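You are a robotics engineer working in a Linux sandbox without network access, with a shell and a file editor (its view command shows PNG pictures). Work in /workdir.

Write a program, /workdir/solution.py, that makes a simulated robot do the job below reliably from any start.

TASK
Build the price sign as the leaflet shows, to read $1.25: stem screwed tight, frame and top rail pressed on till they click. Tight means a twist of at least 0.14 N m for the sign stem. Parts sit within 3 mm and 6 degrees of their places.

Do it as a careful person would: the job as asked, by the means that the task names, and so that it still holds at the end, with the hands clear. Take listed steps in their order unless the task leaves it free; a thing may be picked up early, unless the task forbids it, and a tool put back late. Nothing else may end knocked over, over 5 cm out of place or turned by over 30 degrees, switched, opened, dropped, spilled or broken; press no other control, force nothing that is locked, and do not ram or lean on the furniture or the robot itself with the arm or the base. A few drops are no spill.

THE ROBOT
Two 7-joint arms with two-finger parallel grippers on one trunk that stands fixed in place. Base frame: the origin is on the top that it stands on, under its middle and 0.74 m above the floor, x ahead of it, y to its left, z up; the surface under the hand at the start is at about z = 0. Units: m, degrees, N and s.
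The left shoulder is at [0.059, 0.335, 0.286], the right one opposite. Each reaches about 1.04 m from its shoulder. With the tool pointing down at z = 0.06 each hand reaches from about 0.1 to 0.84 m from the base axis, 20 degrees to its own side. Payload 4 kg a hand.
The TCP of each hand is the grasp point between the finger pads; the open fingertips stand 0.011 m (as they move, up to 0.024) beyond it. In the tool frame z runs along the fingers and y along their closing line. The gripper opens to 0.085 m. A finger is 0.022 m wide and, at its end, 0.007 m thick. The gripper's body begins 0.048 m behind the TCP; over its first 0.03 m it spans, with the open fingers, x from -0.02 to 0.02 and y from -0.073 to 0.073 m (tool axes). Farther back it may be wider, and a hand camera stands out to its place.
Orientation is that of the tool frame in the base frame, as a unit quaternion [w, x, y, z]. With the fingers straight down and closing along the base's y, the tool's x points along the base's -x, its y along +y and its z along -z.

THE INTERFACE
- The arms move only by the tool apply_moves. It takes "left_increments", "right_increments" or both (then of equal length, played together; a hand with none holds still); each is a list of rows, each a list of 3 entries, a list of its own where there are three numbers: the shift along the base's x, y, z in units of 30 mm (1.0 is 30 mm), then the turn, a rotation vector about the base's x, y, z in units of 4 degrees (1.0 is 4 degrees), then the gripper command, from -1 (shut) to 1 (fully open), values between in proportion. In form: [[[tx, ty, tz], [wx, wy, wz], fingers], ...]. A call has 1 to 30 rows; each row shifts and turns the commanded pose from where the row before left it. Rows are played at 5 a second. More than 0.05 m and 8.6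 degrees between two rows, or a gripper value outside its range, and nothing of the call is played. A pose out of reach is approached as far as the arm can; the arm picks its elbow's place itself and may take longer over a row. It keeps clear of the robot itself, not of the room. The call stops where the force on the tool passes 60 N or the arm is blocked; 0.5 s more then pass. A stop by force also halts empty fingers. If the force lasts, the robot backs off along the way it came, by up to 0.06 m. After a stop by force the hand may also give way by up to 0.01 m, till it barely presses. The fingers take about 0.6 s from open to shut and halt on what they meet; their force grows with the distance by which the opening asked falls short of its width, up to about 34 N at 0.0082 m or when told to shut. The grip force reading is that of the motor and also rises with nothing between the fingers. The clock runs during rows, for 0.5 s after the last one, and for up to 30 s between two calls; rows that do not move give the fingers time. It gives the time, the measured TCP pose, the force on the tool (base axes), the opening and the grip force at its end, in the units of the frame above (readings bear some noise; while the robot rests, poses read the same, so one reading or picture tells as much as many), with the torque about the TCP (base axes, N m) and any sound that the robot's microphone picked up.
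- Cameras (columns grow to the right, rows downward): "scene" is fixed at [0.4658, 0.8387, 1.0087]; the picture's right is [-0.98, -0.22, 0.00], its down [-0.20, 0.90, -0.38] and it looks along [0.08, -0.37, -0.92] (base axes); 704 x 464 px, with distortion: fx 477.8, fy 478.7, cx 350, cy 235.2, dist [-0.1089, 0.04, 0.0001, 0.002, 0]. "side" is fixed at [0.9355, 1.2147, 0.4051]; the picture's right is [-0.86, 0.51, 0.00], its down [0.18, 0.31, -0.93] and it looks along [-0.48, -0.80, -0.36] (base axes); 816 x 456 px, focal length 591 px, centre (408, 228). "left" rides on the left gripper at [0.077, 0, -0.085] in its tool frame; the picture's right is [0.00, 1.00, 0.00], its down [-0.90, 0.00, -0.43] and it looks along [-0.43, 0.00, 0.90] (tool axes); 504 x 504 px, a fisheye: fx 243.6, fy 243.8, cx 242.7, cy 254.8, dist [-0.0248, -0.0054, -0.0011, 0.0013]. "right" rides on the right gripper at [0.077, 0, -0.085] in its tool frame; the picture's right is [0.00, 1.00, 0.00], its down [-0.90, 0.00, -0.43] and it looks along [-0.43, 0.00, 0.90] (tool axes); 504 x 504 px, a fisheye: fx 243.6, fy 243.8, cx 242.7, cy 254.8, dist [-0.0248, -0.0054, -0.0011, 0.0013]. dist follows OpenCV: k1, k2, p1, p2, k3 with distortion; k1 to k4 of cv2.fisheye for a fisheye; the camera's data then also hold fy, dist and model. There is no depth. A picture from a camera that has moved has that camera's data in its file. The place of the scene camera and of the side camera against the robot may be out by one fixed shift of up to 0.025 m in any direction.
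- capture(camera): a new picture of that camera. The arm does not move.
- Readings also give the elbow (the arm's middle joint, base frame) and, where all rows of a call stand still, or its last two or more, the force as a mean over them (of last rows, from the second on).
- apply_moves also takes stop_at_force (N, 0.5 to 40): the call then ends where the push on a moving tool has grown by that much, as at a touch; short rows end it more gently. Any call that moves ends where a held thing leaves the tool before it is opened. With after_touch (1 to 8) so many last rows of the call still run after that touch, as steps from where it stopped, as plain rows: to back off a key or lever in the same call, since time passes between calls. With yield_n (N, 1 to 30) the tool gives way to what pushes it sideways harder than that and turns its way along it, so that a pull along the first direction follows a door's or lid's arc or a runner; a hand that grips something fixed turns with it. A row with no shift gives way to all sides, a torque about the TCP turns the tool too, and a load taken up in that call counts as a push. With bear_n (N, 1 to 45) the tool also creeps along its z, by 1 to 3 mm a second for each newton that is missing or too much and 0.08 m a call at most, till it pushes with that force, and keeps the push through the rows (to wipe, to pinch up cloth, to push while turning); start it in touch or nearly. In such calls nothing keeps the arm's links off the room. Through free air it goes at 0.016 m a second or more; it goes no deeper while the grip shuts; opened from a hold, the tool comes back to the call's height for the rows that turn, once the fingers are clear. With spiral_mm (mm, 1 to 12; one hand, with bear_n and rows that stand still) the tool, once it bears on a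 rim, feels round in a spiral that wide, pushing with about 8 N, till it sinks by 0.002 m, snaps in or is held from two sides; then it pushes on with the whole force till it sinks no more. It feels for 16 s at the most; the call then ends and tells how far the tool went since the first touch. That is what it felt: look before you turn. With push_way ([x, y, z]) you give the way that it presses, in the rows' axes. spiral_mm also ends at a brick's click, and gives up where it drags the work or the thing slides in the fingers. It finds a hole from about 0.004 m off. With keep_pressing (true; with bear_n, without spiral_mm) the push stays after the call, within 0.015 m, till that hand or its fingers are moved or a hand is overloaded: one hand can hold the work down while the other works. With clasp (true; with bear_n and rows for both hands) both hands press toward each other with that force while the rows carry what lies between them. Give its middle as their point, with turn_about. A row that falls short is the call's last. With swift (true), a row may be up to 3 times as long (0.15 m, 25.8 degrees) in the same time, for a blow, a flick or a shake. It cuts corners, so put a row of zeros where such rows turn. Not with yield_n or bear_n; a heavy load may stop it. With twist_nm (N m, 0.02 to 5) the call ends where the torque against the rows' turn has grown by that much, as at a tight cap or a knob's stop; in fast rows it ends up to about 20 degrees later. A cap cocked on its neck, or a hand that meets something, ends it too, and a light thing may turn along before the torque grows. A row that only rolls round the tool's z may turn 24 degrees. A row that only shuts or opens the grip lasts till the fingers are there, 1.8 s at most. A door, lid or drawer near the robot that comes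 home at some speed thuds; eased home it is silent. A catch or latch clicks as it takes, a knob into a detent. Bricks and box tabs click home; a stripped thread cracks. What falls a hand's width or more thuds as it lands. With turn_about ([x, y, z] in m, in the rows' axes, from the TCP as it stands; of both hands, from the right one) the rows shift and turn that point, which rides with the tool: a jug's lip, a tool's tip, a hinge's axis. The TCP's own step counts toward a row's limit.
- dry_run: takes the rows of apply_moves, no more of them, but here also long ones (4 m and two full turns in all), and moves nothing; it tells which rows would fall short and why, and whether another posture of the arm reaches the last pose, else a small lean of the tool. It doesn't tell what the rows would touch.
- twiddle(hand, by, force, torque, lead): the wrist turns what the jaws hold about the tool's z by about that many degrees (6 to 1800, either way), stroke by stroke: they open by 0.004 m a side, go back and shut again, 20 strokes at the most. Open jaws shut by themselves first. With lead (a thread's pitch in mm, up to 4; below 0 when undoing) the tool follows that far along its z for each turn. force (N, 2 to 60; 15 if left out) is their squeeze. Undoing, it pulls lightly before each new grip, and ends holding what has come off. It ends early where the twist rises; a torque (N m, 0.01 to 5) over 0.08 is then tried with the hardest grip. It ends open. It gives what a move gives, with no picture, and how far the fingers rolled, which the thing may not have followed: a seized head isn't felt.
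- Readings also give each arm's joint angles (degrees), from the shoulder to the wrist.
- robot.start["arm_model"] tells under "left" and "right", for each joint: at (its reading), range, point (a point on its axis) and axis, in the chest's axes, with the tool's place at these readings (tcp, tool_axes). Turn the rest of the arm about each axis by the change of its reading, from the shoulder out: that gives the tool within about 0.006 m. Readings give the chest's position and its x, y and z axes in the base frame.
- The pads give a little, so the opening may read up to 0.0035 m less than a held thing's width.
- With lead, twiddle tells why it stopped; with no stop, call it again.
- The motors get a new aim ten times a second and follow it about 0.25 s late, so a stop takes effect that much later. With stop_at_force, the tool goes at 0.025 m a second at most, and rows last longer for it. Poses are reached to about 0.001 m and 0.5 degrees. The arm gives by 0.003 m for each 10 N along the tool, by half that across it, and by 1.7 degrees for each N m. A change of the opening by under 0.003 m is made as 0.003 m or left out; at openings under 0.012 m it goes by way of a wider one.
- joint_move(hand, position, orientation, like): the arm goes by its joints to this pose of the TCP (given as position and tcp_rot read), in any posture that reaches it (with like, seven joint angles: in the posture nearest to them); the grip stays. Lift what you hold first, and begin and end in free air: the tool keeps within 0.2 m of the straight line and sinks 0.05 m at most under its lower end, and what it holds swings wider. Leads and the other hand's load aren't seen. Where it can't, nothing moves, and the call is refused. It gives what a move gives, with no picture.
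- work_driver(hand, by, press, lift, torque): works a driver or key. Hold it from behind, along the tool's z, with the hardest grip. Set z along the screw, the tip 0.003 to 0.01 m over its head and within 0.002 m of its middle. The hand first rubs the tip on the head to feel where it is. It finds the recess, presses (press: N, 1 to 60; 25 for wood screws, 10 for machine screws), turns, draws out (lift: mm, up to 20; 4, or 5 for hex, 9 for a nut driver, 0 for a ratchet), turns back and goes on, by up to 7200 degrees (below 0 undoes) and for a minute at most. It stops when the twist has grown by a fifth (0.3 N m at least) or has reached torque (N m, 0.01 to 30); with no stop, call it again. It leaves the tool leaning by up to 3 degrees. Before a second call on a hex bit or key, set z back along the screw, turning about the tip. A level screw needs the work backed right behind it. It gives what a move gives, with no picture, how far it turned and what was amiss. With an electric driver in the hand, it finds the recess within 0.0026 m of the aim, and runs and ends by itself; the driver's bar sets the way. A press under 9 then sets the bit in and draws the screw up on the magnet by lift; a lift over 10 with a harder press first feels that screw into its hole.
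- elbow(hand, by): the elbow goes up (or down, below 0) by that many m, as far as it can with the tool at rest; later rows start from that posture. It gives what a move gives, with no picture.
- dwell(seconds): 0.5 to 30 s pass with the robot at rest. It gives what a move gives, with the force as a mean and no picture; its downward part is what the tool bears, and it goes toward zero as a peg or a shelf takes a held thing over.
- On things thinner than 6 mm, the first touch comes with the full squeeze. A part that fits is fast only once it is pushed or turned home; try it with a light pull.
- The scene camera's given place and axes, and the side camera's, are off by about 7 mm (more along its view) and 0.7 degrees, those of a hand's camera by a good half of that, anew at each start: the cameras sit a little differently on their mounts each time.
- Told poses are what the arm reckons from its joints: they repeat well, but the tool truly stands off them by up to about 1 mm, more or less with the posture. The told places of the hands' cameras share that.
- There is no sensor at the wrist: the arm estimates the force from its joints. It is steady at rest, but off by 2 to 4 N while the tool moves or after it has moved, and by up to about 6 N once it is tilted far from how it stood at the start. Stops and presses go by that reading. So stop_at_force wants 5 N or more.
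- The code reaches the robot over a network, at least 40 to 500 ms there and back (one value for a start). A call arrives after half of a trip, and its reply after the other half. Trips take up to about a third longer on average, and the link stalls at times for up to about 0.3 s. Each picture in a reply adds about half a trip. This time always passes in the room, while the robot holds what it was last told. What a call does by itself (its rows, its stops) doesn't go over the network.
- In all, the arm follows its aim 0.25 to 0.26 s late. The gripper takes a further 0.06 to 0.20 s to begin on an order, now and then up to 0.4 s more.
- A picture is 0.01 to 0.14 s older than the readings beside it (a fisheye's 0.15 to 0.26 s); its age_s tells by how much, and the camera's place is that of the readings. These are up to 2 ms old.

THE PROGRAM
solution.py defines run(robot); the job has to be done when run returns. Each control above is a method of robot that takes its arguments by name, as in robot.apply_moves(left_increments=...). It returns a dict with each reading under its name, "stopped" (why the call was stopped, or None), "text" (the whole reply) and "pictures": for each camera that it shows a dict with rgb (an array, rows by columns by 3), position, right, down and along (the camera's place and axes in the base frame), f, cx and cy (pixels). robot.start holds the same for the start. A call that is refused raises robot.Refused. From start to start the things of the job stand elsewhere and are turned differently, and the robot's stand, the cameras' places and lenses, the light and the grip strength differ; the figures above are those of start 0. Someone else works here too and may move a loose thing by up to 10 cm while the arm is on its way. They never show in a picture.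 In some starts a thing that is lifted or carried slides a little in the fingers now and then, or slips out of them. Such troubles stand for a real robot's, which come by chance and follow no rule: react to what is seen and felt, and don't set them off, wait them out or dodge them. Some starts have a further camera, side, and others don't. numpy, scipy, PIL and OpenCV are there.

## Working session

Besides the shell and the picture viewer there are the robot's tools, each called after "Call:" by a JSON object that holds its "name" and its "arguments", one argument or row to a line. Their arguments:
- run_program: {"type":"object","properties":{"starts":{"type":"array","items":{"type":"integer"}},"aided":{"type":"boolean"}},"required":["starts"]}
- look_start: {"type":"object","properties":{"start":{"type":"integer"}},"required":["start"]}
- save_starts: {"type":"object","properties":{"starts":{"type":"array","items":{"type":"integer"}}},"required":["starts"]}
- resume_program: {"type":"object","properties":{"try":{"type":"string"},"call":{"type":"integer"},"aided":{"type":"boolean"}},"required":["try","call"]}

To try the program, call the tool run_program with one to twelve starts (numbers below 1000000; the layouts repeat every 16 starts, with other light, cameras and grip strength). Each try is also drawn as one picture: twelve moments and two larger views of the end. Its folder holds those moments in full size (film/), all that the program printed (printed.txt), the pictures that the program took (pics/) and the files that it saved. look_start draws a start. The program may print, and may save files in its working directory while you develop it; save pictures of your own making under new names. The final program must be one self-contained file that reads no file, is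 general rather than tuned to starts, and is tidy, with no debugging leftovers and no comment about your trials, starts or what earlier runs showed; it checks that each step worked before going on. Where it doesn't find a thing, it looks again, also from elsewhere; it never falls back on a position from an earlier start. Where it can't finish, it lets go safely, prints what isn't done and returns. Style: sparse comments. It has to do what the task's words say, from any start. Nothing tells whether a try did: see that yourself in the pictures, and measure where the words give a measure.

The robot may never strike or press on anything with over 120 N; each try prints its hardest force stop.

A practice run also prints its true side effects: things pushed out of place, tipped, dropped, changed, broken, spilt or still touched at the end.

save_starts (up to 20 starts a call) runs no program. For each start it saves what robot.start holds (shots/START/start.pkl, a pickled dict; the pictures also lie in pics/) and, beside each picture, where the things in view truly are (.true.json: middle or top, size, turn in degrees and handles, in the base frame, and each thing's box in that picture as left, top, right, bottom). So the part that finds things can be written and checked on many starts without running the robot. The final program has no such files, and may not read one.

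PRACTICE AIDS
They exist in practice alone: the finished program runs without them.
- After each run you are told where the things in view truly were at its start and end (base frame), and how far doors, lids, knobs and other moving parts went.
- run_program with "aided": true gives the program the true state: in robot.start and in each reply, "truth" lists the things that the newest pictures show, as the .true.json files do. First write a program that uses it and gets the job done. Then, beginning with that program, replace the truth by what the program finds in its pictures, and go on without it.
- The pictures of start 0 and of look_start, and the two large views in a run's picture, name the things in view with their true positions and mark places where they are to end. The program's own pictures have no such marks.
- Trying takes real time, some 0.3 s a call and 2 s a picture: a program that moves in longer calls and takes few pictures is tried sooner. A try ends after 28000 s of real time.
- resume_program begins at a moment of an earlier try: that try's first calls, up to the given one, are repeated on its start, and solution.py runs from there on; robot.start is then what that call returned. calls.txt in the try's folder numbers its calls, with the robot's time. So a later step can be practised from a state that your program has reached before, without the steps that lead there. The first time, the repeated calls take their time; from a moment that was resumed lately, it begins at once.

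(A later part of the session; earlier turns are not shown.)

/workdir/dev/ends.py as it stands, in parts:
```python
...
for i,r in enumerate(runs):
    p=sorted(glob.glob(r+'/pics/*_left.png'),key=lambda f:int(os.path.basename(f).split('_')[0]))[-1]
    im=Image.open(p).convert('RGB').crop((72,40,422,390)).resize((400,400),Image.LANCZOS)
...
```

View /workdir/dev/m108.png

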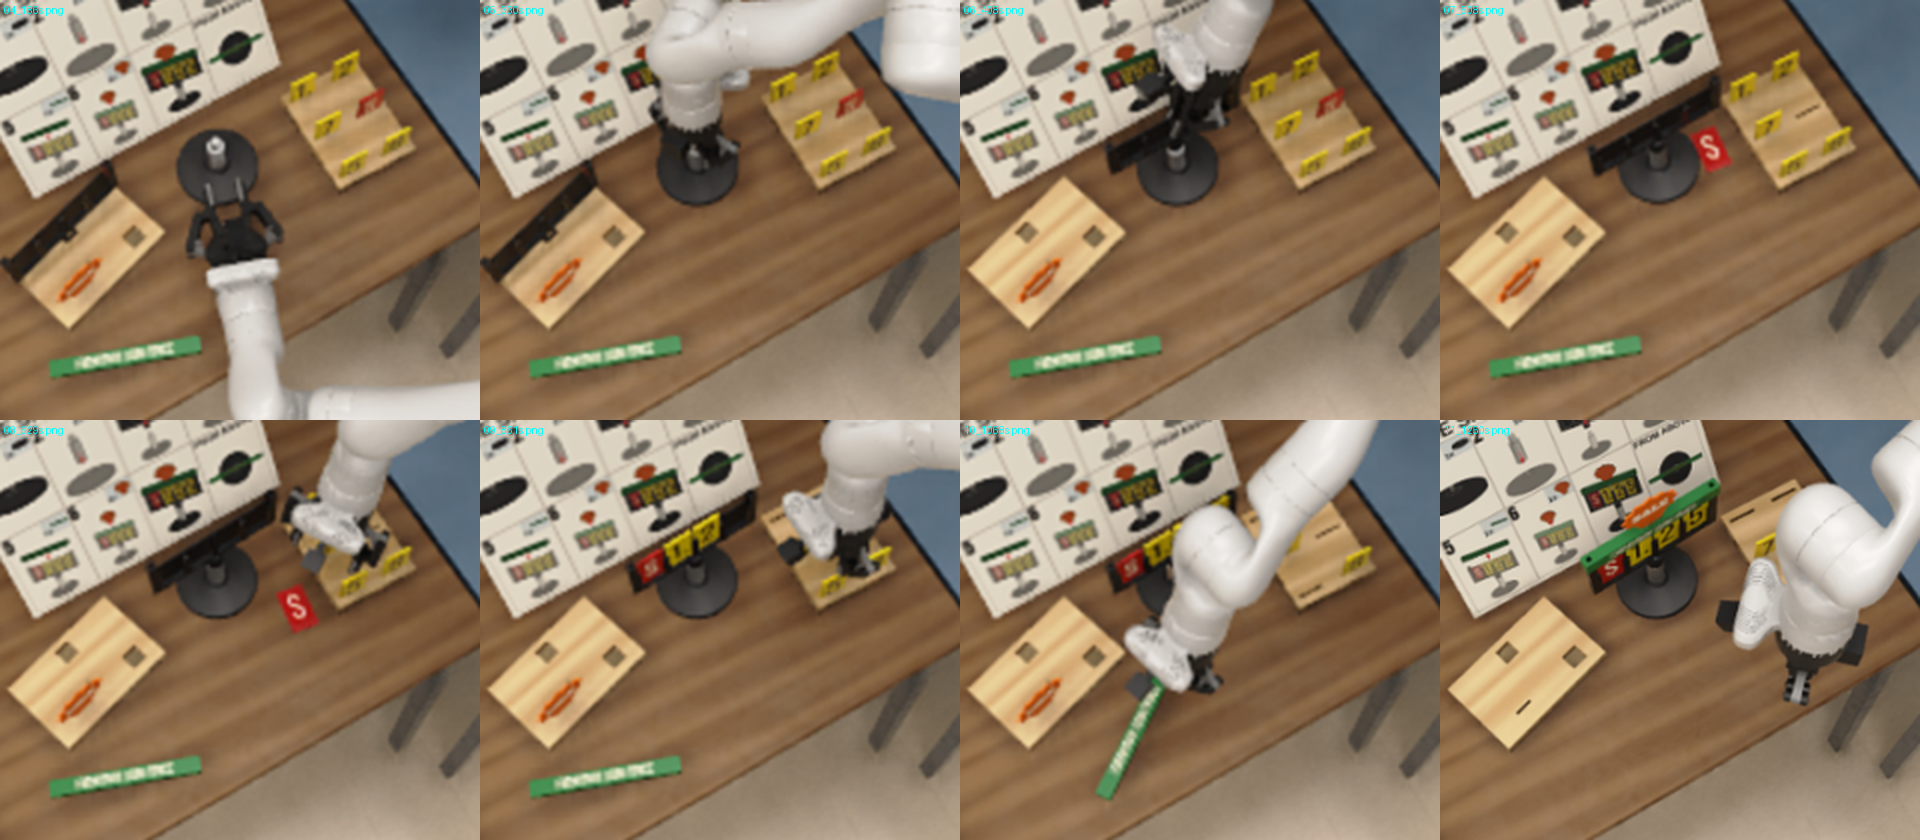

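Call:
{"name": "run_program", "arguments": {
  "starts": [110,111,112,113,114,115,216,217,218,219,220,221],
  "aided": false
}}

```text
start 110: the program ran to its end; ended at 799 s after 341 calls; force stops 0; side effects: none; picture: runs/026_start110/film.png
truly, at the start (base frame, m): sign foot middle [0.615, 0.427, 0.016], turned -62.0 degrees; sale flash middle [0.718, 0.699, 0.044], turned -133.0 degrees; dollar tile middle [0.424, 0.335, 0.038], turned -132.0 degrees; numeral one tile middle [0.524, 0.341, 0.038], turned -132.0 degrees; numeral two tile middle [0.476, 0.288, 0.038], turned -132.0 degrees; numeral five tile middle [0.421, 0.435, 0.038], turned -132.0 degrees; sign stem middle [0.514, 0.504, 0.012], turned -25.0 degrees; sign frame middle [0.746, 0.619, 0.059], turned -133.0 degrees; top rail middle [0.592, 0.709, 0.008], turned -157.0 degrees; numeral seven tile middle [0.473, 0.388, 0.038], turned -132.0 degrees; numeral nine tile middle [0.372, 0.382, 0.038], turned -132.0 degrees; numeral block middle [0.448, 0.361, 0.01], turned -132.0 degrees; fitting block middle [0.716, 0.646, 0.01], turned -133.0 degrees; orange t-shirt middle [0.089, 0.135, 0.035], its own corners (two of the hem, then the upper outer ends) [[0.007, 0.193, 0.002], [0.052, 0.114, 0.001], [0.088, 0.036, 0.001], [0.12, 0.222, 0.001]], the middle of its top edge [0.185, 0.094, 0.01], 22% lying open
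truly, at the end (base frame, m): sign foot middle [0.615, 0.427, 0.016], turned -62.0 degrees; sale flash middle [0.615, 0.427, 0.22], turned -136.0 degrees; dollar tile middle [0.662, 0.474, 0.136], turned -135.0 degrees; numeral one tile middle [0.631, 0.443, 0.136], turned -135.0 degrees; numeral two tile middle [0.599, 0.412, 0.136], turned -135.0 degrees; numeral five tile middle [0.566, 0.379, 0.136], turned -135.0 degrees; sign stem middle [0.615, 0.427, 0.056], turned 105.0 degrees; sign frame middle [0.615, 0.427, 0.129], turned -135.0 degrees; top rail middle [0.615, 0.427, 0.185], turned 45.0 degrees; numeral nine tile middle [0.372, 0.382, 0.038], turned -133.0 degrees; numeral seven tile middle [0.473, 0.388, 0.038], turned -133.0 degrees; orange t-shirt middle [0.089, 0.135, 0.035], its own corners (two of the hem, then the upper outer ends) [[0.007, 0.193, 0.002], [0.052, 0.114, 0.001], [0.088, 0.036, 0.001], [0.12, 0.222, 0.001]], the middle of its top edge [0.185, 0.094, 0.01], 22% lying open; numeral block middle [0.448, 0.362, 0.01], turned -133.0 degrees; fitting block middle [0.716, 0.646, 0.01], turned -133.0 degrees
The sign is built.

start 111: the program ran to its end; ended at 740 s after 345 calls; force stops 0; side effects: none; picture: runs/026_start111/film.png
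truly, at the start (base frame, m): sign foot middle [0.592, 0.521, 0.016], turned -143.0 degrees; sale flash middle [0.73, 0.752, 0.044], turned -119.0 degrees; dollar tile middle [0.502, 0.33, 0.038], turned -142.0 degrees; numeral one tile middle [0.602, 0.32, 0.038], turned -142.0 degrees; numeral two tile middle [0.545, 0.275, 0.038], turned -142.0 degrees; numeral five tile middle [0.515, 0.43, 0.038], turned -142.0 degrees; sign stem middle [0.375, 0.417, 0.012], turned -35.0 degrees; sign frame middle [0.777, 0.681, 0.059], turned -119.0 degrees; top rail middle [0.482, 0.583, 0.008], turned 46.0 degrees; numeral nine tile middle [0.458, 0.385, 0.038], turned -142.0 degrees; numeral seven tile middle [0.558, 0.375, 0.038], turned -142.0 degrees; numeral block middle [0.53, 0.352, 0.01], turned -142.0 degrees; orange t-shirt middle [0.125, 0.17, 0.035], its own corners (two of the hem, then the upper outer ends) [[0.042, 0.229, 0.002], [0.087, 0.149, 0.001], [0.123, 0.071, 0.001], [0.155, 0.258, 0.001]], the middle of its top edge [0.22, 0.129, 0.01], 22% lying open; fitting block middle [0.742, 0.7, 0.01], turned -119.0 degrees
truly, at the end (base frame, m): sign foot middle [0.592, 0.521, 0.016], turned -144.0 degrees; sale flash middle [0.593, 0.521, 0.22], turned -135.0 degrees; dollar tile middle [0.641, 0.569, 0.136], turned -135.0 degrees; numeral one tile middle [0.608, 0.537, 0.136], turned -135.0 degrees; numeral two tile middle [0.576, 0.505, 0.136], turned -135.0 degrees; numeral five tile middle [0.544, 0.472, 0.136], turned -134.0 degrees; sign stem middle [0.592, 0.521, 0.056], turned 126.0 degrees; sign frame middle [0.592, 0.521, 0.129], turned -135.0 degrees; top rail middle [0.592, 0.521, 0.185], turned 45.0 degrees; numeral nine tile middle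 [0.458, 0.385, 0.038], turned -142.0 degrees; orange t-shirt middle [0.125, 0.17, 0.035], its own corners (two of the hem, then the upper outer ends) [[0.042, 0.229, 0.002], [0.087, 0.149, 0.001], [0.123, 0.071, 0.001], [0.155, 0.258, 0.001]], the middle of its top edge [0.22, 0.129, 0.01], 22% lying open; numeral seven tile middle [0.558, 0.374, 0.038], turned -142.0 degrees; numeral block middle [0.53, 0.352, 0.01], turned -142.0 degrees
The sign is built.

start 112: the program ran to its end; ended at 1461 s after 541 calls; force stops 0; side effects: none; picture: runs/026_start112/film.png
truly, at the start (base frame, m): sign foot middle [0.603, 0.432, 0.016], turned 150.0 degrees; sale flash middle [0.745, 0.639, 0.044], turned -129.0 degrees; dollar tile middle [0.444, 0.249, 0.038], turned -137.0 degrees; numeral one tile middle [0.544, 0.247, 0.038], turned -137.0 degrees; numeral two tile middle [0.492, 0.198, 0.038], turned -137.0 degrees; numeral five tile middle [0.449, 0.349, 0.038], turned -137.0 degrees; sign stem middle [0.471, 0.576, 0.012], turned 78.0 degrees; sign frame middle [0.778, 0.56, 0.059], turned -129.0 degrees; top rail middle [0.633, 0.716, 0.008], turned -96.0 degrees; numeral nine tile middle [0.396, 0.3, 0.038], turned -137.0 degrees; numeral seven tile middle [0.497, 0.298, 0.038], turned -137.0 degrees; numeral block middle [0.47, 0.273, 0.01], turned -137.0 degrees; fitting block middle [0.747, 0.586, 0.01], turned -129.0 degrees; orange t-shirt middle [0.089, 0.135, 0.035], its own corners (two of the hem, then the upper outer ends) [[0.007, 0.193, 0.002], [0.052, 0.114, 0.001], [0.088, 0.036, 0.001], [0.12, 0.222, 0.001]], the middle of its top edge [0.185, 0.094, 0.01], 22% lying open
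truly, at the end (base frame, m): sign foot middle [0.604, 0.432, 0.016], turned 149.0 degrees; sale flash middle [0.745, 0.639, 0.044], turned -129.0 degrees; dollar tile middle [0.651, 0.48, 0.136], turned -135.0 degrees; numeral one tile middle [0.619, 0.448, 0.136], turned -135.0 degrees; numeral two tile middle [0.588, 0.417, 0.136], turned -135.0 degrees; numeral five tile middle [0.555, 0.384, 0.136], turned -135.0 degrees; sign stem middle [0.604, 0.432, 0.056], turned 118.0 degrees; sign frame middle [0.604, 0.432, 0.129], turned -135.0 degrees; top rail middle [0.604, 0.432, 0.185], turned 45.0 degrees; orange t-shirt middle [0.089, 0.135, 0.035], its own corners (two of the hem, then the upper outer ends) [[0.007, 0.193, 0.002], [0.052, 0.114, 0.001], [0.088, 0.036, 0.001], [0.12, 0.222, 0.001]], the middle of its top edge [0.185, 0.094, 0.01], 22% lying open; numeral nine tile middle [0.395, 0.301, 0.038], turned -137.0 degrees; numeral seven tile middle [0.496, 0.298, 0.038], turned -137.0 degrees; numeral block middle [0.47, 0.274, 0.01], turned -137.0 degrees
Trouble: the flash slipped out of the fingers
Trouble: the flash is not to be seen
Trouble: the flash is not where it was seen
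Trouble: the flash is not where it was seen
Trouble: the flash is not to be seen
Trouble: the flash is not to be seen
Trouble: the flash is not to be seen
Trouble: the flash is not to be seen
Trouble: the flash is not to be seen
Trouble: the flash is not where it was seen
Trouble: the flash is not where it was seen
Trouble: the flash is not to be seen
Trouble: the flash is not to be seen
Trouble: the flash is not to be seen
Trouble: the flash is not to be seen
Trouble: the flash is not where it was seen
Not done: put the flash in

start 113: the program ran to its end; ended at 1546 s after 602 calls; force stops 0; side effects: none; picture: runs/026_start113/film.png
truly, at the start (base frame, m): sign foot middle [0.619, 0.431, 0.016], turned -151.0 degrees; sale flash middle [0.791, 0.645, 0.044], turned -145.0 degrees; dollar tile middle [0.399, 0.307, 0.038], turned -143.0 degrees; numeral one tile middle [0.498, 0.294, 0.038], turned -143.0 degrees; numeral two tile middle [0.441, 0.251, 0.038], turned -143.0 degrees; numeral five tile middle [0.415, 0.406, 0.038], turned -143.0 degrees; sign stem middle [0.696, 0.687, 0.012], turned 74.0 degrees; sign frame middle [0.802, 0.561, 0.059], turned -145.0 degrees; top rail middle [0.586, 0.705, 0.008], turned 25.0 degrees; numeral nine tile middle [0.357, 0.363, 0.038], turned -143.0 degrees; numeral seven tile middle [0.456, 0.35, 0.038], turned -143.0 degrees; numeral block middle [0.428, 0.328, 0.01], turned -143.0 degrees; orange t-shirt middle [0.089, 0.135, 0.035], its own corners (two of the hem, then the upper outer ends) [[0.007, 0.193, 0.002], [0.052, 0.114, 0.001], [0.088, 0.036, 0.001], [0.12, 0.222, 0.001]], the middle of its top edge [0.185, 0.094, 0.01], 22% lying open
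truly, at the end (base frame, m): sign foot middle [0.619, 0.431, 0.016], turned -151.0 degrees; sale flash middle [0.749, 0.676, 0.013], turned -144.0 degrees; dollar tile middle [0.667, 0.479, 0.136], turned -136.0 degrees; numeral one tile middle [0.635, 0.447, 0.136], turned -137.0 degrees; numeral two tile middle [0.603, 0.416, 0.136], turned -135.0 degrees; numeral five tile middle [0.57, 0.384, 0.136], turned -136.0 degrees; sign stem middle [0.619, 0.431, 0.056], turned 133.0 degrees; sign frame middle [0.619, 0.431, 0.129], turned -136.0 degrees; top rail middle [0.619, 0.431, 0.185], turned 45.0 degrees; numeral nine tile middle [0.357, 0.363, 0.038], turned -143.0 degrees; numeral seven tile middle [0.456, 0.35, 0.038], turned -143.0 degrees; orange t-shirt middle [0.089, 0.135, 0.035], its own corners (two of the hem, then the upper outer ends) [[0.007, 0.193, 0.002], [0.052, 0.114, 0.001], [0.088, 0.036, 0.001], [0.12, 0.222, 0.001]], the middle of its top edge [0.185, 0.094, 0.01], 22% lying open; numeral block middle [0.428, 0.328, 0.01], turned -143.0 degrees
Trouble: the tile 2 slipped out of the fingers
Trouble: the rail slipped out of the fingers
Trouble: the flash slipped out of the fingers
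Trouble: the flash is not to be seen
Trouble: the flash is not to be seen
Trouble: the flash is not to be seen
Trouble: the flash is not to be seen
Trouble: the flash is not to be seen
Trouble: the flash is not to be seen
Trouble: the flash is not to be seen
Trouble: the flash is not to be seen
Trouble: the flash is not to be seen
Trouble: the flash is not to be seen
Trouble: the flash is not to be seen
Trouble: the flash is not to be seen
Trouble: the flash is not to be seen
Trouble: the flash is not to be seen
Trouble: the flash is not to be seen
Not done: put the flash in

start 114: the program ran to its end; ended at 800 s after 346 calls; force stops 0; side effects: none; picture: runs/026_start114/film.png
truly, at the start (base frame, m): sign foot middle [0.449, 0.556, 0.016], turned 43.0 degrees; sale flash middle [0.754, 0.598, 0.044], turned -131.0 degrees; dollar tile middle [0.399, 0.304, 0.038], turned -137.0 degrees; numeral one tile middle [0.5, 0.303, 0.038], turned -137.0 degrees; numeral two tile middle [0.447, 0.254, 0.038], turned -137.0 degrees; numeral five tile middle [0.404, 0.405, 0.038], turned -137.0 degrees; sign stem middle [0.592, 0.644, 0.012], turned -117.0 degrees; sign frame middle [0.784, 0.518, 0.059], turned -131.0 degrees; top rail middle [0.58, 0.401, 0.008], turned -3.0 degrees; numeral seven tile middle [0.452, 0.354, 0.038], turned -137.0 degrees; numeral nine tile middle [0.351, 0.355, 0.038], turned -137.0 degrees; numeral block middle [0.426, 0.329, 0.01], turned -137.0 degrees; orange t-shirt middle [0.089, 0.135, 0.035], its own corners (two of the hem, then the upper outer ends) [[0.007, 0.193, 0.002], [0.052, 0.114, 0.001], [0.088, 0.036, 0.001], [0.12, 0.222, 0.001]], the middle of its top edge [0.185, 0.094, 0.01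], 22% lying open; leaflet middle [0.749, 0.266, 0.133], turned -135.0 degrees; fitting block middle [0.754, 0.545, 0.01], turned -131.0 degrees
truly, at the end (base frame, m): sign foot middle [0.446, 0.562, 0.016], turned 39.0 degrees; sale flash middle [0.446, 0.562, 0.22], turned -135.0 degrees; dollar tile middle [0.493, 0.61, 0.136], turned -135.0 degrees; numeral one tile middle [0.461, 0.578, 0.136], turned -135.0 degrees; numeral two tile middle [0.43, 0.546, 0.136], turned -135.0 degrees; numeral five tile middle [0.397, 0.514, 0.136], turned -135.0 degrees; sign stem middle [0.446, 0.562, 0.056], turned 133.0 degrees; sign frame middle [0.446, 0.562, 0.129], turned -135.0 degrees; top rail middle [0.446, 0.562, 0.185], turned 45.0 degrees; numeral nine tile middle [0.351, 0.355, 0.038], turned -137.0 degrees; numeral seven tile middle [0.452, 0.354, 0.038], turned -137.0 degrees; orange t-shirt middle [0.089, 0.135, 0.035], its own corners (two of the hem, then the upper outer ends) [[0.007, 0.193, 0.002], [0.052, 0.114, 0.001], [0.088, 0.036, 0.001], [0.12, 0.222, 0.001]], the middle of its top edge [0.185, 0.094, 0.01], 22% lying open; numeral block middle [0.425, 0.329, 0.01], turned -137.0 degrees
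The sign is built.

start 115: the program ran to its end; ended at 876 s after 402 calls; force stops 0; side effects: none; picture: runs/026_start115/film.png
truly, at the start (base frame, m): sign foot middle [0.559, 0.481, 0.016], turned -34.0 degrees; sale flash middle [0.762, 0.647, 0.044], turned -159.0 degrees; dollar tile middle [0.405, 0.277, 0.038], turned -130.0 degrees; numeral one tile middle [0.505, 0.287, 0.038], turned -130.0 degrees; numeral two tile middle [0.458, 0.232, 0.038], turned -130.0 degrees; numeral five tile middle [0.398, 0.377, 0.038], turned -130.0 degrees; sign stem middle [0.584, 0.313, 0.012], turned -53.0 degrees; sign frame middle [0.752, 0.562, 0.059], turned -159.0 degrees; top rail middle [0.599, 0.687, 0.008], turned 35.0 degrees; numeral seven tile middle [0.452, 0.332, 0.038], turned -130.0 degrees; numeral nine tile middle [0.352, 0.323, 0.038], turned -130.0 degrees; numeral block middle [0.428, 0.305, 0.01], turned -130.0 degrees; fitting block middle [0.737, 0.599, 0.01], turned -159.0 degrees; orange t-shirt middle [0.089, 0.135, 0.035], its own corners (two of the hem, then the upper outer ends) [[0.007, 0.193, 0.002], [0.052, 0.114, 0.001], [0.088, 0.036, 0.001], [0.12, 0.222, 0.001]], the middle of its top edge [0.185, 0.094, 0.01], 22% lying open
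truly, at the end (base frame, m): sign foot middle [0.56, 0.481, 0.016], turned -34.0 degrees; sale flash middle [0.56, 0.481, 0.22], turned -135.0 degrees; dollar tile middle [0.608, 0.529, 0.136], turned -135.0 degrees; numeral one tile middle [0.575, 0.497, 0.136], turned -135.0 degrees; numeral two tile middle [0.544, 0.466, 0.136], turned -135.0 degrees; numeral five tile middle [0.511, 0.434, 0.136], turned -135.0 degrees; sign stem middle [0.56, 0.481, 0.056], turned 55.0 degrees; sign frame middle [0.56, 0.481, 0.129], turned -135.0 degrees; top rail middle [0.56, 0.481, 0.185], turned 45.0 degrees; numeral seven tile middle [0.451, 0.332, 0.038], turned -130.0 degrees; orange t-shirt middle [0.089, 0.135, 0.035], its own corners (two of the hem, then the upper outer ends) [[0.007, 0.193, 0.002], [0.052, 0.114, 0.001], [0.088, 0.036, 0.001], [0.12, 0.222, 0.001]], the middle of its top edge [0.185, 0.094, 0.01], 22% lying open; numeral nine tile middle [0.352, 0.323, 0.038], turned -130.0 degrees; numeral block middle [0.428, 0.305, 0.01], turned -130.0 degrees
Trouble: the stem is not where it was seen
Trouble: the stem is not where it was seen
The sign is built.

start 216: the program ran to its end; ended at 869 s after 391 calls; force stops 0; side effects: none; picture: runs/026_start216/film.png
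truly, at the start (base frame, m): sign foot middle [0.496, 0.518, 0.016], turned -33.0 degrees; sale flash middle [0.711, 0.632, 0.044], turned -126.0 degrees; dollar tile middle [0.359, 0.357, 0.038], turned -132.0 degrees; numeral one tile middle [0.459, 0.365, 0.038], turned -132.0 degrees; numeral two tile middle [0.411, 0.311, 0.038], turned -132.0 degrees; numeral five tile middle [0.354, 0.458, 0.038], turned -132.0 degrees; sign stem middle [0.591, 0.69, 0.012], turned -131.0 degrees; sign frame middle [0.749, 0.556, 0.059], turned -126.0 degrees; top rail middle [0.66, 0.674, 0.011], turned -135.0 degrees; numeral seven tile middle [0.406, 0.411, 0.038], turned -132.0 degrees; numeral nine tile middle [0.306, 0.404, 0.038], turned -132.0 degrees; numeral block middle [0.383, 0.384, 0.01], turned -132.0 degrees; orange t-shirt middle [0.089, 0.135, 0.035], its own corners (two of the hem, then the upper outer ends) [[0.007, 0.193, 0.002], [0.052, 0.114, 0.001], [0.088, 0.036, 0.001], [0.12, 0.222, 0.001]], the middle of its top edge [0.185, 0.094, 0.01], 22% lying open
truly, at the end (base frame, m): sign foot middle [0.488, 0.524, 0.016], turned -42.0 degrees; sale flash middle [0.489, 0.524, 0.22], turned -135.0 degrees; dollar tile middle [0.536, 0.572, 0.136], turned -135.0 degrees; numeral one tile middle [0.504, 0.54, 0.136], turned -135.0 degrees; numeral two tile middle [0.473, 0.508, 0.136], turned -135.0 degrees; numeral five tile middle [0.44, 0.476, 0.136], turned -135.0 degrees; sign stem middle [0.488, 0.524, 0.056], turned 121.0 degrees; sign frame middle [0.488, 0.524, 0.129], turned -135.0 degrees; top rail middle [0.488, 0.524, 0.185], turned -135.0 degrees; numeral seven tile middle [0.407, 0.411, 0.038], turned -132.0 degrees; numeral nine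 tile middle [0.306, 0.404, 0.038], turned -132.0 degrees; numeral block middle [0.383, 0.384, 0.01], turned -132.0 degrees; orange t-shirt middle [0.089, 0.135, 0.035], its own corners (two of the hem, then the upper outer ends) [[0.007, 0.193, 0.002], [0.052, 0.114, 0.001], [0.088, 0.036, 0.001], [0.12, 0.222, 0.001]], the middle of its top edge [0.185, 0.094, 0.01], 22% lying open; fitting block middle [0.716, 0.579, 0.01], turned -126.0 degrees
Trouble: the stem is not tight
Trouble: the stem is not tight
The sign is built.

start 217: the program ran to its end; ended at 814 s after 342 calls; force stops 0; side effects: none; picture: runs/026_start217/film.png
truly, at the start (base frame, m): sign foot middle [0.505, 0.572, 0.016], turned -149.0 degrees; sale flash middle [0.791, 0.641, 0.044], turned -128.0 degrees; dollar tile middle [0.395, 0.344, 0.038], turned -143.0 degrees; numeral one tile middle [0.495, 0.33, 0.038], turned -143.0 degrees; numeral two tile middle [0.437, 0.287, 0.038], turned -143.0 degrees; numeral five tile middle [0.411, 0.443, 0.038], turned -143.0 degrees; sign stem middle [0.594, 0.48, 0.012], turned -13.0 degrees; sign frame middle [0.825, 0.563, 0.059], turned -128.0 degrees; top rail middle [0.659, 0.693, 0.008], turned -166.0 degrees; numeral seven tile middle [0.453, 0.387, 0.038], turned -143.0 degrees; numeral nine tile middle [0.353, 0.4, 0.038], turned -143.0 degrees; orange t-shirt middle [0.089, 0.135, 0.035], its own corners (two of the hem, then the upper outer ends) [[0.007, 0.193, 0.002], [0.052, 0.114, 0.001], [0.088, 0.036, 0.001], [0.12, 0.222, 0.001]], the middle of its top edge [0.185, 0.094, 0.01], 22% lying open; numeral block middle [0.424, 0.365, 0.01], turned -143.0 degrees
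truly, at the end (base frame, m): sign foot middle [0.505, 0.572, 0.016], turned -149.0 degrees; sale flash middle [0.506, 0.572, 0.22], turned -135.0 degrees; dollar tile middle [0.553, 0.619, 0.136], turned -135.0 degrees; numeral one tile middle [0.521, 0.587, 0.136], turned -135.0 degrees; numeral two tile middle [0.49, 0.556, 0.136], turned -135.0 degrees; numeral five tile middle [0.458, 0.523, 0.136], turned -135.0 degrees; sign stem middle [0.505, 0.572, 0.056], turned 144.0 degrees; sign frame middle [0.505, 0.572, 0.129], turned -135.0 degrees; top rail middle [0.505, 0.572, 0.185], turned 45.0 degrees; numeral nine tile middle [0.353, 0.4, 0.038], turned -143.0 degrees; numeral seven tile middle [0.453, 0.387, 0.038], turned -143.0 degrees; numeral block middle [0.424, 0.365, 0.01], turned -143.0 degrees; orange t-shirt middle [0.089, 0.135, 0.035], its own corners (two of the hem, then the upper outer ends) [[0.007, 0.193, 0.002], [0.052, 0.114, 0.001], [0.088, 0.036, 0.001], [0.12, 0.222, 0.001]], the middle of its top edge [0.185, 0.094, 0.01], 22% lying open
The sign is built.

start 218: the program ran to its end; ended at 865 s after 354 calls; force stops 0; side effects: none; picture: runs/026_start218/film.png
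truly, at the start (base frame, m): sign foot middle [0.493, 0.545, 0.016], turned 15.0 degrees; sale flash middle [0.74, 0.677, 0.044], turned -128.0 degrees; dollar tile middle [0.392, 0.316, 0.038], turned -140.0 degrees; numeral one tile middle [0.492, 0.308, 0.038], turned -140.0 degrees; numeral two tile middle [0.437, 0.262, 0.038], turned -140.0 degrees; numeral five tile middle [0.403, 0.416, 0.038], turned -140.0 degrees; sign stem middle [0.601, 0.41, 0.012], turned 90.0 degrees; sign frame middle [0.775, 0.599, 0.059], turned -128.0 degrees; top rail middle [0.633, 0.734, 0.008], turned -109.0 degrees; orange t-shirt middle [0.089, 0.135, 0.035], its own corners (two of the hem, then the upper outer ends) [[0.007, 0.193, 0.002], [0.052, 0.114, 0.001], [0.088, 0.036, 0.001], [0.12, 0.222, 0.001]], the middle of its top edge [0.185, 0.094, 0.01], 22% lying open; numeral block middle [0.42, 0.339, 0.01], turned -140.0 degrees; numeral nine tile middle [0.347, 0.37, 0.038], turned -140.0 degrees; numeral seven tile middle [0.447, 0.362, 0.038], turned -140.0 degrees; fitting block middle [0.743, 0.624, 0.01], turned -128.0 degrees
truly, at the end (base frame, m): sign foot middle [0.493, 0.545, 0.016], turned 13.0 degrees; sale flash middle [0.493, 0.545, 0.22], turned -135.0 degrees; dollar tile middle [0.54, 0.592, 0.136], turned -135.0 degrees; numeral one tile middle [0.509, 0.561, 0.136], turned -135.0 degrees; numeral two tile middle [0.478, 0.529, 0.136], turned -135.0 degrees; numeral five tile middle [0.445, 0.497, 0.136], turned -135.0 degrees; sign stem middle [0.493, 0.545, 0.056], turned -82.0 degrees; sign frame middle [0.493, 0.545, 0.129], turned -135.0 degrees; top rail middle [0.493, 0.545, 0.185], turned 45.0 degrees; numeral nine tile middle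 [0.347, 0.37, 0.038], turned -140.0 degrees; numeral seven tile middle [0.447, 0.362, 0.038], turned -140.0 degrees; orange t-shirt middle [0.089, 0.135, 0.035], its own corners (two of the hem, then the upper outer ends) [[0.007, 0.193, 0.002], [0.052, 0.114, 0.001], [0.088, 0.036, 0.001], [0.12, 0.222, 0.001]], the middle of its top edge [0.185, 0.094, 0.01], 22% lying open; numeral block middle [0.419, 0.339, 0.01], turned -140.0 degrees
Trouble: the stem is not tight
The sign is built.

start 219: the program ran to its end; ended at 871 s after 387 calls; force stops 0; side effects: none; picture: runs/026_start219/film.png
truly, at the start (base frame, m): sign foot middle [0.607, 0.432, 0.016], turned -158.0 degrees; sale flash middle [0.78, 0.625, 0.044], turned -131.0 degrees; dollar tile middle [0.366, 0.355, 0.038], turned -141.0 degrees; numeral one tile middle [0.466, 0.346, 0.038], turned -141.0 degrees; numeral two tile middle [0.41, 0.3, 0.038], turned -141.0 degrees; numeral five tile middle [0.378, 0.455, 0.038], turned -141.0 degrees; sign stem middle [0.488, 0.597, 0.012], turned -109.0 degrees; sign frame middle [0.81, 0.545, 0.059], turned -131.0 degrees; top rail middle [0.66, 0.73, 0.008], turned -173.0 degrees; numeral seven tile middle [0.422, 0.4, 0.038], turned -141.0 degrees; numeral nine tile middle [0.322, 0.409, 0.038], turned -141.0 degrees; numeral block middle [0.394, 0.377, 0.01], turned -141.0 degrees; orange t-shirt middle [0.089, 0.135, 0.035], its own corners (two of the hem, then the upper outer ends) [[0.007, 0.193, 0.002], [0.052, 0.114, 0.001], [0.088, 0.036, 0.001], [0.12, 0.222, 0.001]], the middle of its top edge [0.185, 0.094, 0.01], 22% lying open
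truly, at the end (base frame, m): sign foot middle [0.607, 0.432, 0.016], turned -158.0 degrees; sale flash middle [0.607, 0.432, 0.22], turned -134.0 degrees; dollar tile middle [0.655, 0.48, 0.136], turned -135.0 degrees; numeral one tile middle [0.622, 0.448, 0.136], turned -135.0 degrees; numeral two tile middle [0.59, 0.416, 0.136], turned -135.0 degrees; numeral five tile middle [0.558, 0.384, 0.136], turned -135.0 degrees; sign stem middle [0.607, 0.432, 0.056], turned 42.0 degrees; sign frame middle [0.607, 0.432, 0.129], turned -135.0 degrees; top rail middle [0.607, 0.432, 0.185], turned 45.0 degrees; numeral nine tile middle [0.322, 0.41, 0.038], turned -141.0 degrees; numeral seven tile middle [0.421, 0.4, 0.038], turned -141.0 degrees; numeral block middle [0.393, 0.378, 0.01], turned -141.0 degrees; orange t-shirt middle [0.089, 0.135, 0.035], its own corners (two of the hem, then the upper outer ends) [[0.007, 0.193, 0.002], [0.052, 0.114, 0.001], [0.088, 0.036, 0.001], [0.12, 0.222, 0.001]], the middle of its top edge [0.185, 0.094, 0.01], 22% lying open
Trouble: the stem slipped out of the fingers
The sign is built.

start 220: the program ran to its end; ended at 832 s after 378 calls; force stops 0; side effects: none; picture: runs/026_start220/film.png
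truly, at the start (base frame, m): sign foot middle [0.6, 0.432, 0.016], turned -123.0 degrees; sale flash middle [0.731, 0.657, 0.044], turned -118.0 degrees; dollar tile middle [0.406, 0.295, 0.038], turned -136.0 degrees; numeral one tile middle [0.506, 0.295, 0.038], turned -136.0 degrees; numeral two tile middle [0.454, 0.245, 0.038], turned -136.0 degrees; numeral five tile middle [0.409, 0.396, 0.038], turned -136.0 degrees; sign stem middle [0.559, 0.558, 0.012], turned 40.0 degrees; sign frame middle [0.779, 0.586, 0.059], turned -118.0 degrees; top rail middle [0.648, 0.734, 0.008], turned 25.0 degrees; numeral seven tile middle [0.458, 0.345, 0.038], turned -136.0 degrees; numeral nine tile middle [0.357, 0.346, 0.038], turned -136.0 degrees; numeral block middle [0.432, 0.32, 0.01], turned -136.0 degrees; orange t-shirt middle [0.089, 0.135, 0.035], its own corners (two of the hem, then the upper outer ends) [[0.007, 0.193, 0.002], [0.052, 0.114, 0.001], [0.088, 0.036, 0.001], [0.12, 0.222, 0.001]], the middle of its top edge [0.185, 0.094, 0.01], 22% lying open; fitting block middle [0.743, 0.605, 0.01], turned -118.0 degrees; leaflet middle [0.767, 0.328, 0.133], turned -134.0 degrees
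truly, at the end (base frame, m): sign foot middle [0.6, 0.432, 0.016], turned -124.0 degrees; sale flash middle [0.6, 0.433, 0.22], turned -134.0 degrees; dollar tile middle [0.647, 0.481, 0.136], turned -135.0 degrees; numeral one tile middle [0.616, 0.449, 0.136], turned -135.0 degrees; numeral two tile middle [0.584, 0.417, 0.136], turned -135.0 degrees; numeral five tile middle [0.552, 0.385, 0.136], turned -135.0 degrees; sign stem middle [0.6, 0.432, 0.056], turned 132.0 degrees; sign frame middle [0.6, 0.432, 0.129], turned -135.0 degrees; top rail middle [0.6, 0.432, 0.185], turned 45.0 degrees; numeral nine tile middle [0.357, 0.347, 0.038], turned -136.0 degrees; numeral seven tile middle [0.457, 0.346, 0.038], turned -136.0 degrees; orange t-shirt middle [0.089, 0.135, 0.035], its own corners (two of the hem, then the upper outer ends) [[0.007, 0.193, 0.002], [0.052, 0.114, 0.001], [0.088, 0.036, 0.001], [0.12, 0.222, 0.001]], the middle of its top edge [0.185, 0.094, 0.01], 22% lying open; numeral block middle [0.431, 0.321, 0.01], turned -136.0 degrees
Trouble: the fingers missed the stem
The sign is built.

start 221: the program ran to its end; ended at 1059 s after 415 calls; force stops 0; side effects: none; picture: runs/026_start221/film.png
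truly, at the start (base frame, m): sign foot middle [0.561, 0.463, 0.016], turned 50.0 degrees; sale flash middle [0.741, 0.632, 0.044], turned -128.0 degrees; dollar tile middle [0.434, 0.282, 0.038], turned -145.0 degrees; numeral one tile middle [0.533, 0.265, 0.038], turned -145.0 degrees; numeral two tile middle [0.473, 0.224, 0.038], turned -145.0 degrees; numeral five tile middle [0.453, 0.381, 0.038], turned -145.0 degrees; sign stem middle [0.528, 0.63, 0.012], turned -134.0 degrees; sign frame middle [0.776, 0.555, 0.059], turned -128.0 degrees; top rail middle [0.641, 0.747, 0.008], turned -159.0 degrees; numeral nine tile middle [0.394, 0.34, 0.038], turned -145.0 degrees; numeral seven tile middle [0.493, 0.323, 0.038], turned -145.0 degrees; numeral block middle [0.463, 0.302, 0.01], turned -145.0 degrees; orange t-shirt middle [0.089, 0.135, 0.035], its own corners (two of the hem, then the upper outer ends) [[0.007, 0.193, 0.002], [0.052, 0.114, 0.001], [0.088, 0.036, 0.001], [0.12, 0.222, 0.001]], the middle of its top edge [0.185, 0.094, 0.01], 22% lying open; fitting block middle [0.744, 0.579, 0.01], turned -128.0 degrees
truly, at the end (base frame, m): sign foot middle [0.558, 0.463, 0.016], turned 48.0 degrees; sale flash middle [0.558, 0.463, 0.22], turned -105.0 degrees; dollar tile middle [0.575, 0.528, 0.136], turned -105.0 degrees; numeral one tile middle [0.564, 0.484, 0.136], turned -105.0 degrees; numeral two tile middle [0.553, 0.44, 0.136], turned -105.0 degrees; numeral five tile middle [0.541, 0.397, 0.136], turned -105.0 degrees; sign stem middle [0.558, 0.463, 0.056], turned 123.0 degrees; sign frame middle [0.558, 0.463, 0.129], turned -105.0 degrees; top rail middle [0.558, 0.463, 0.185], turned -105.0 degrees; numeral nine tile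 middle [0.393, 0.341, 0.038], turned -146.0 degrees; orange t-shirt middle [0.089, 0.135, 0.035], its own corners (two of the hem, then the upper outer ends) [[0.007, 0.193, 0.002], [0.052, 0.114, 0.001], [0.088, 0.036, 0.001], [0.12, 0.222, 0.001]], the middle of its top edge [0.185, 0.094, 0.01], 22% lying open; numeral seven tile middle [0.492, 0.323, 0.038], turned -146.0 degrees; numeral block middle [0.463, 0.303, 0.01], turned -146.0 degrees
Trouble: the tile 5 slipped out of the fingers
The sign is built.
```

```bash
cd /workdir; cmp solution.py dev/solution_final025.py && echo same; for r in 112 113; do ls runs/026_start$r/pics | grep png | sed 's/_left.png//;s/_right.png/r/' | tr '\n' ' '; echo; wc -l runs/026_start$r/calls.txt; done; cat dev/replay.py; cat dev/t34.py
```

```text
same
000 000r 000_scene.png 000_side.png 009 012 014 017 019 023 026 028 033 050r 051 054r 055 061 075 079 096 100 112r 113 116r 117 122 134 146 148 151 163r 164 167r 168 174 184 186 189 201r 202 205r 206 211 221 223 226 237r 238 241r 242 248 256 258 261 272r 273 276r 277 283 291 293 295 298 310r 311 314r 315 321 329 332 343 345 348 355 358 360 362 364 366 368 370 372 378 380 382 384 387 390 392 395 397 399 401 404 406 408 410 412 414 416 418 420 423 425 427 429 434 436 438 441 443 448 450 452 454 456 462 464 466 468 470 472 474 480 482 484 486 488 490 492 494 498 500 502 504 506 508 510 512 514 516 519 521 523 525 527 529 532 534 536 538 541 543 545 547 552 554 556 558 560 562 568 570 572 574 579 582 584 586 589 
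541 runs/026_start112/calls.txt
000 000r 000_scene.png 000_side.png 010 013 015 018 020 023 026 028 032 051 056 062 078r 079 082r 083 089 100 104 123 127 140r 141 144r 145 149 163 175 177 181 193r 194 197r 198 203 213 215 218 230r 231 234r 235 239 249 251 254 261 263 265 267 269 273 279 281 284 287 297r 298 302r 303 307 315 317 320 331r 332 335r 336 340 349 352 354 357 371 373 376 384 386 389 391 393 395 397 399 401 405 416r 417 420r 421 426 435 438 446 448 451 460 463 465 467 469 471 473 475 477 483 485 487 489 491 493 495 497 503 505 507 509 511 513 515 521 523 525 527 529 531 533 539 541 543 548 550 552 554 556 562 564 567 569 571 573 575 578 580 582 588 590 592 594 596 598 600 605 608 610 612 614 616 621 623 625 627 629 636 638 640 642 644 649 651 653 
602 runs/026_start113/calls.txt
from t7 import *
import lib
exec(open('/workdir/dev/rec.py').read().split('def snapshot')[1].split('def run(robot)')[0].join(['def snapshot','']))
class Run:
    def __init__(s,run):
        s.log=loadlog(run); s.states=pickle.load(open(glob.glob(f'/workdir/runs/{run}')[0]+'/states.pkl','rb'))
    def at(s,k,before=False):
        """job as it stood after it had digested call k (or before the call), and that call's view"""
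        j=Assembly(FakeRobot(s.log[0][2])); restore(j,s.states[k-before])
        for n,kw,r in s.log[:k+1]:
            if isinstance(r,dict): j.reply.update(r)
        r=s.log[k][2]; v=None
        for h in j.hands:
            if isinstance(r,dict) and h.name in r['pictures']:
                v=View(r['pictures'][h.name],h.width,h.mount); v.truth={t['name']:t for t in r.get('truth',[])}
                o=j.other(h); v.hiders=[gripper(o.T,o.width),*h.bodies(h.T)[1:]]
        return j,v
    def pic(s,k,what,fov=70,size=(500,500),before=False,**kw):
        j,v=s.at(k,before); t=next(t for t in j.things if t.name==what); B=[b for b in j.standing() if b.root is t.root]+[t]*bool(j.holder(t))
        if j.holder(t): v.hiders=v.hiders[:1]
        return zoomv(v,t.centre,fov,size,bodies=B,blockers=j.standing(),up=-v.T[:3,1],**kw)
    def calls(s,a,b,h='left'):
        for k in range(a,b+1):
            n,kw,r=s.log[k]
            print(k,n,{x:(len(y) if 'incr' in x else y) for x,y in kw.items()},*([r] if isinstance(r,str) else [r.get(h+'_'+x,'') for x in('position','force','width')]+[(r.get('stopped') or '')[:70],r.get('heard','')]))
"""whole recovery from the simulated drops; -p: perfect vision"""
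from t32 import *
perfect='-p' in sys.argv
def prepare(i):
    k,n,Ts,cls=D[i]; m=Mock(k,seed=i); M[k]=m; j,t=scene(i); j.robot=m
    for a,T in Ts.items(): m.B[a].T=T
    for h in j.hands: m.T[h.name]=h.aim=h.waiting
    j.reply.update(m.state())
    for x in j.things:
        x.way_known=True
        if x is t: continue
        if x.shape is TILE and x.T[2,3]>.05: x.seat=j.frame
        elif x is j.stem and x.T[2,2]>.9: x.seat=j.foot
        elif x is j.frame and x.T[2,3]>.05: x.seat=j.foot
        elif x is j.rail and x.T[2,3]>.05: x.seat=j.frame
    t.lose(); t.askew=False; t.T=moved(t.T,UP*.1)
    if perfect:
        def truth(x):
            x.T=m.B[x.name].T; x.lost=bool(x.heights[0]<-.01); x.askew=bool(min(abs(x.heights[0]),abs(x.heights[0]-.019))>.0007 or min(abs(x.T[2,:3]-r[2,:3]*s).max() for r in x.kind.rests for s in(1,-1))>.02) and x.seat is None
            if x is j.stem and x.seat is None and abs(x.T[2,2])<.99: x.T=pose(x.T[:3,3],axes(x.T[:3,2],np.cross(UP,x.T[:3,2]))); x.askew=bool(abs(x.T[2,2])>.03 or x.heights[0]>.001)
        cap=m.capture; m.capture=lambda camera:{'pictures':{camera:None},'stopped':None}
        for h in j.hands: h.look=lambda h=h:h
        def match(root,*a,**k):
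            for x in j.group(root): truth(x)
            return 1
        j.match=match; j.locate=lambda r,*a:match(r); j.adjust=lambda x,*a:(truth(x),1)[1]; j.check_hold=lambda *a:None; j.choose_attitude=match
        def read(x,views):
            if x.shape is RAIL or any(angle(apply(h.T,CAMERA[:3,3])-x.centre,-m.B[x.name].T[:3,1])<72 for h in views): x.way_known=True
        j.read=read; lib.fit=lambda b,*a:{b[0]:[True]*99}
    return m,j,t
import lib
FIT=lib.fit
if __name__=='__main__':
    A=[a for a in sys.argv[1:] if a!='-p']; I=[int(a) for a in A] if ':' not in A[0] else range(len(D))[slice(*map(int,A[0].split(':')))]
    import io,contextlib
    for i in I:
        if D[i][3]=='floor': continue
        m,j,t=prepare(i); L=[]; t0=time.process_time()
        lib.note=lambda what,th,*v: L.append('#%d %s %s '%(m.n,what,th.name)+' '.join('%.2f'%x if isinstance(x,float) else str(x) for x in v))
        for f in 'drag lay put_down hand_over show pick'.split():
            setattr(j,f,lambda *a,f=f,g=getattr(j,f):(L.append('>'+f),g(*a))[1])
        step=(j.fit_tile,t.label) if t.shape is TILE else (getattr(j,'fit_'+t.name),)
        with contextlib.redirect_stdout(io.StringIO()) as o:
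            try: j.recover(True); ok=j.attempt(*step)
            except Exception: ok=None; print(''.join(traceback.format_exc().splitlines(True)[-4:]))
        good=t.name.replace('tile ','') not in m.verdict()
        open(f'/tmp/drop_{i}.txt','w').write('\n'.join(L)+'\n'+o.getvalue())
        out=[l.strip().replace('Trouble: ','T:').replace('MOCK ','') for l in o.getvalue().splitlines() if 'BUMP left rail' not in l or t.name!='rail']
        print(i,t.name,D[i][3],'OK' if ok and good else 'FAIL',' '.join(l[1:] for l in L if l[0]=='>')[:70],'cpu%.0f'%(time.process_time()-t0),'|'.join(dict.fromkeys(out))[:200],flush=True)
```

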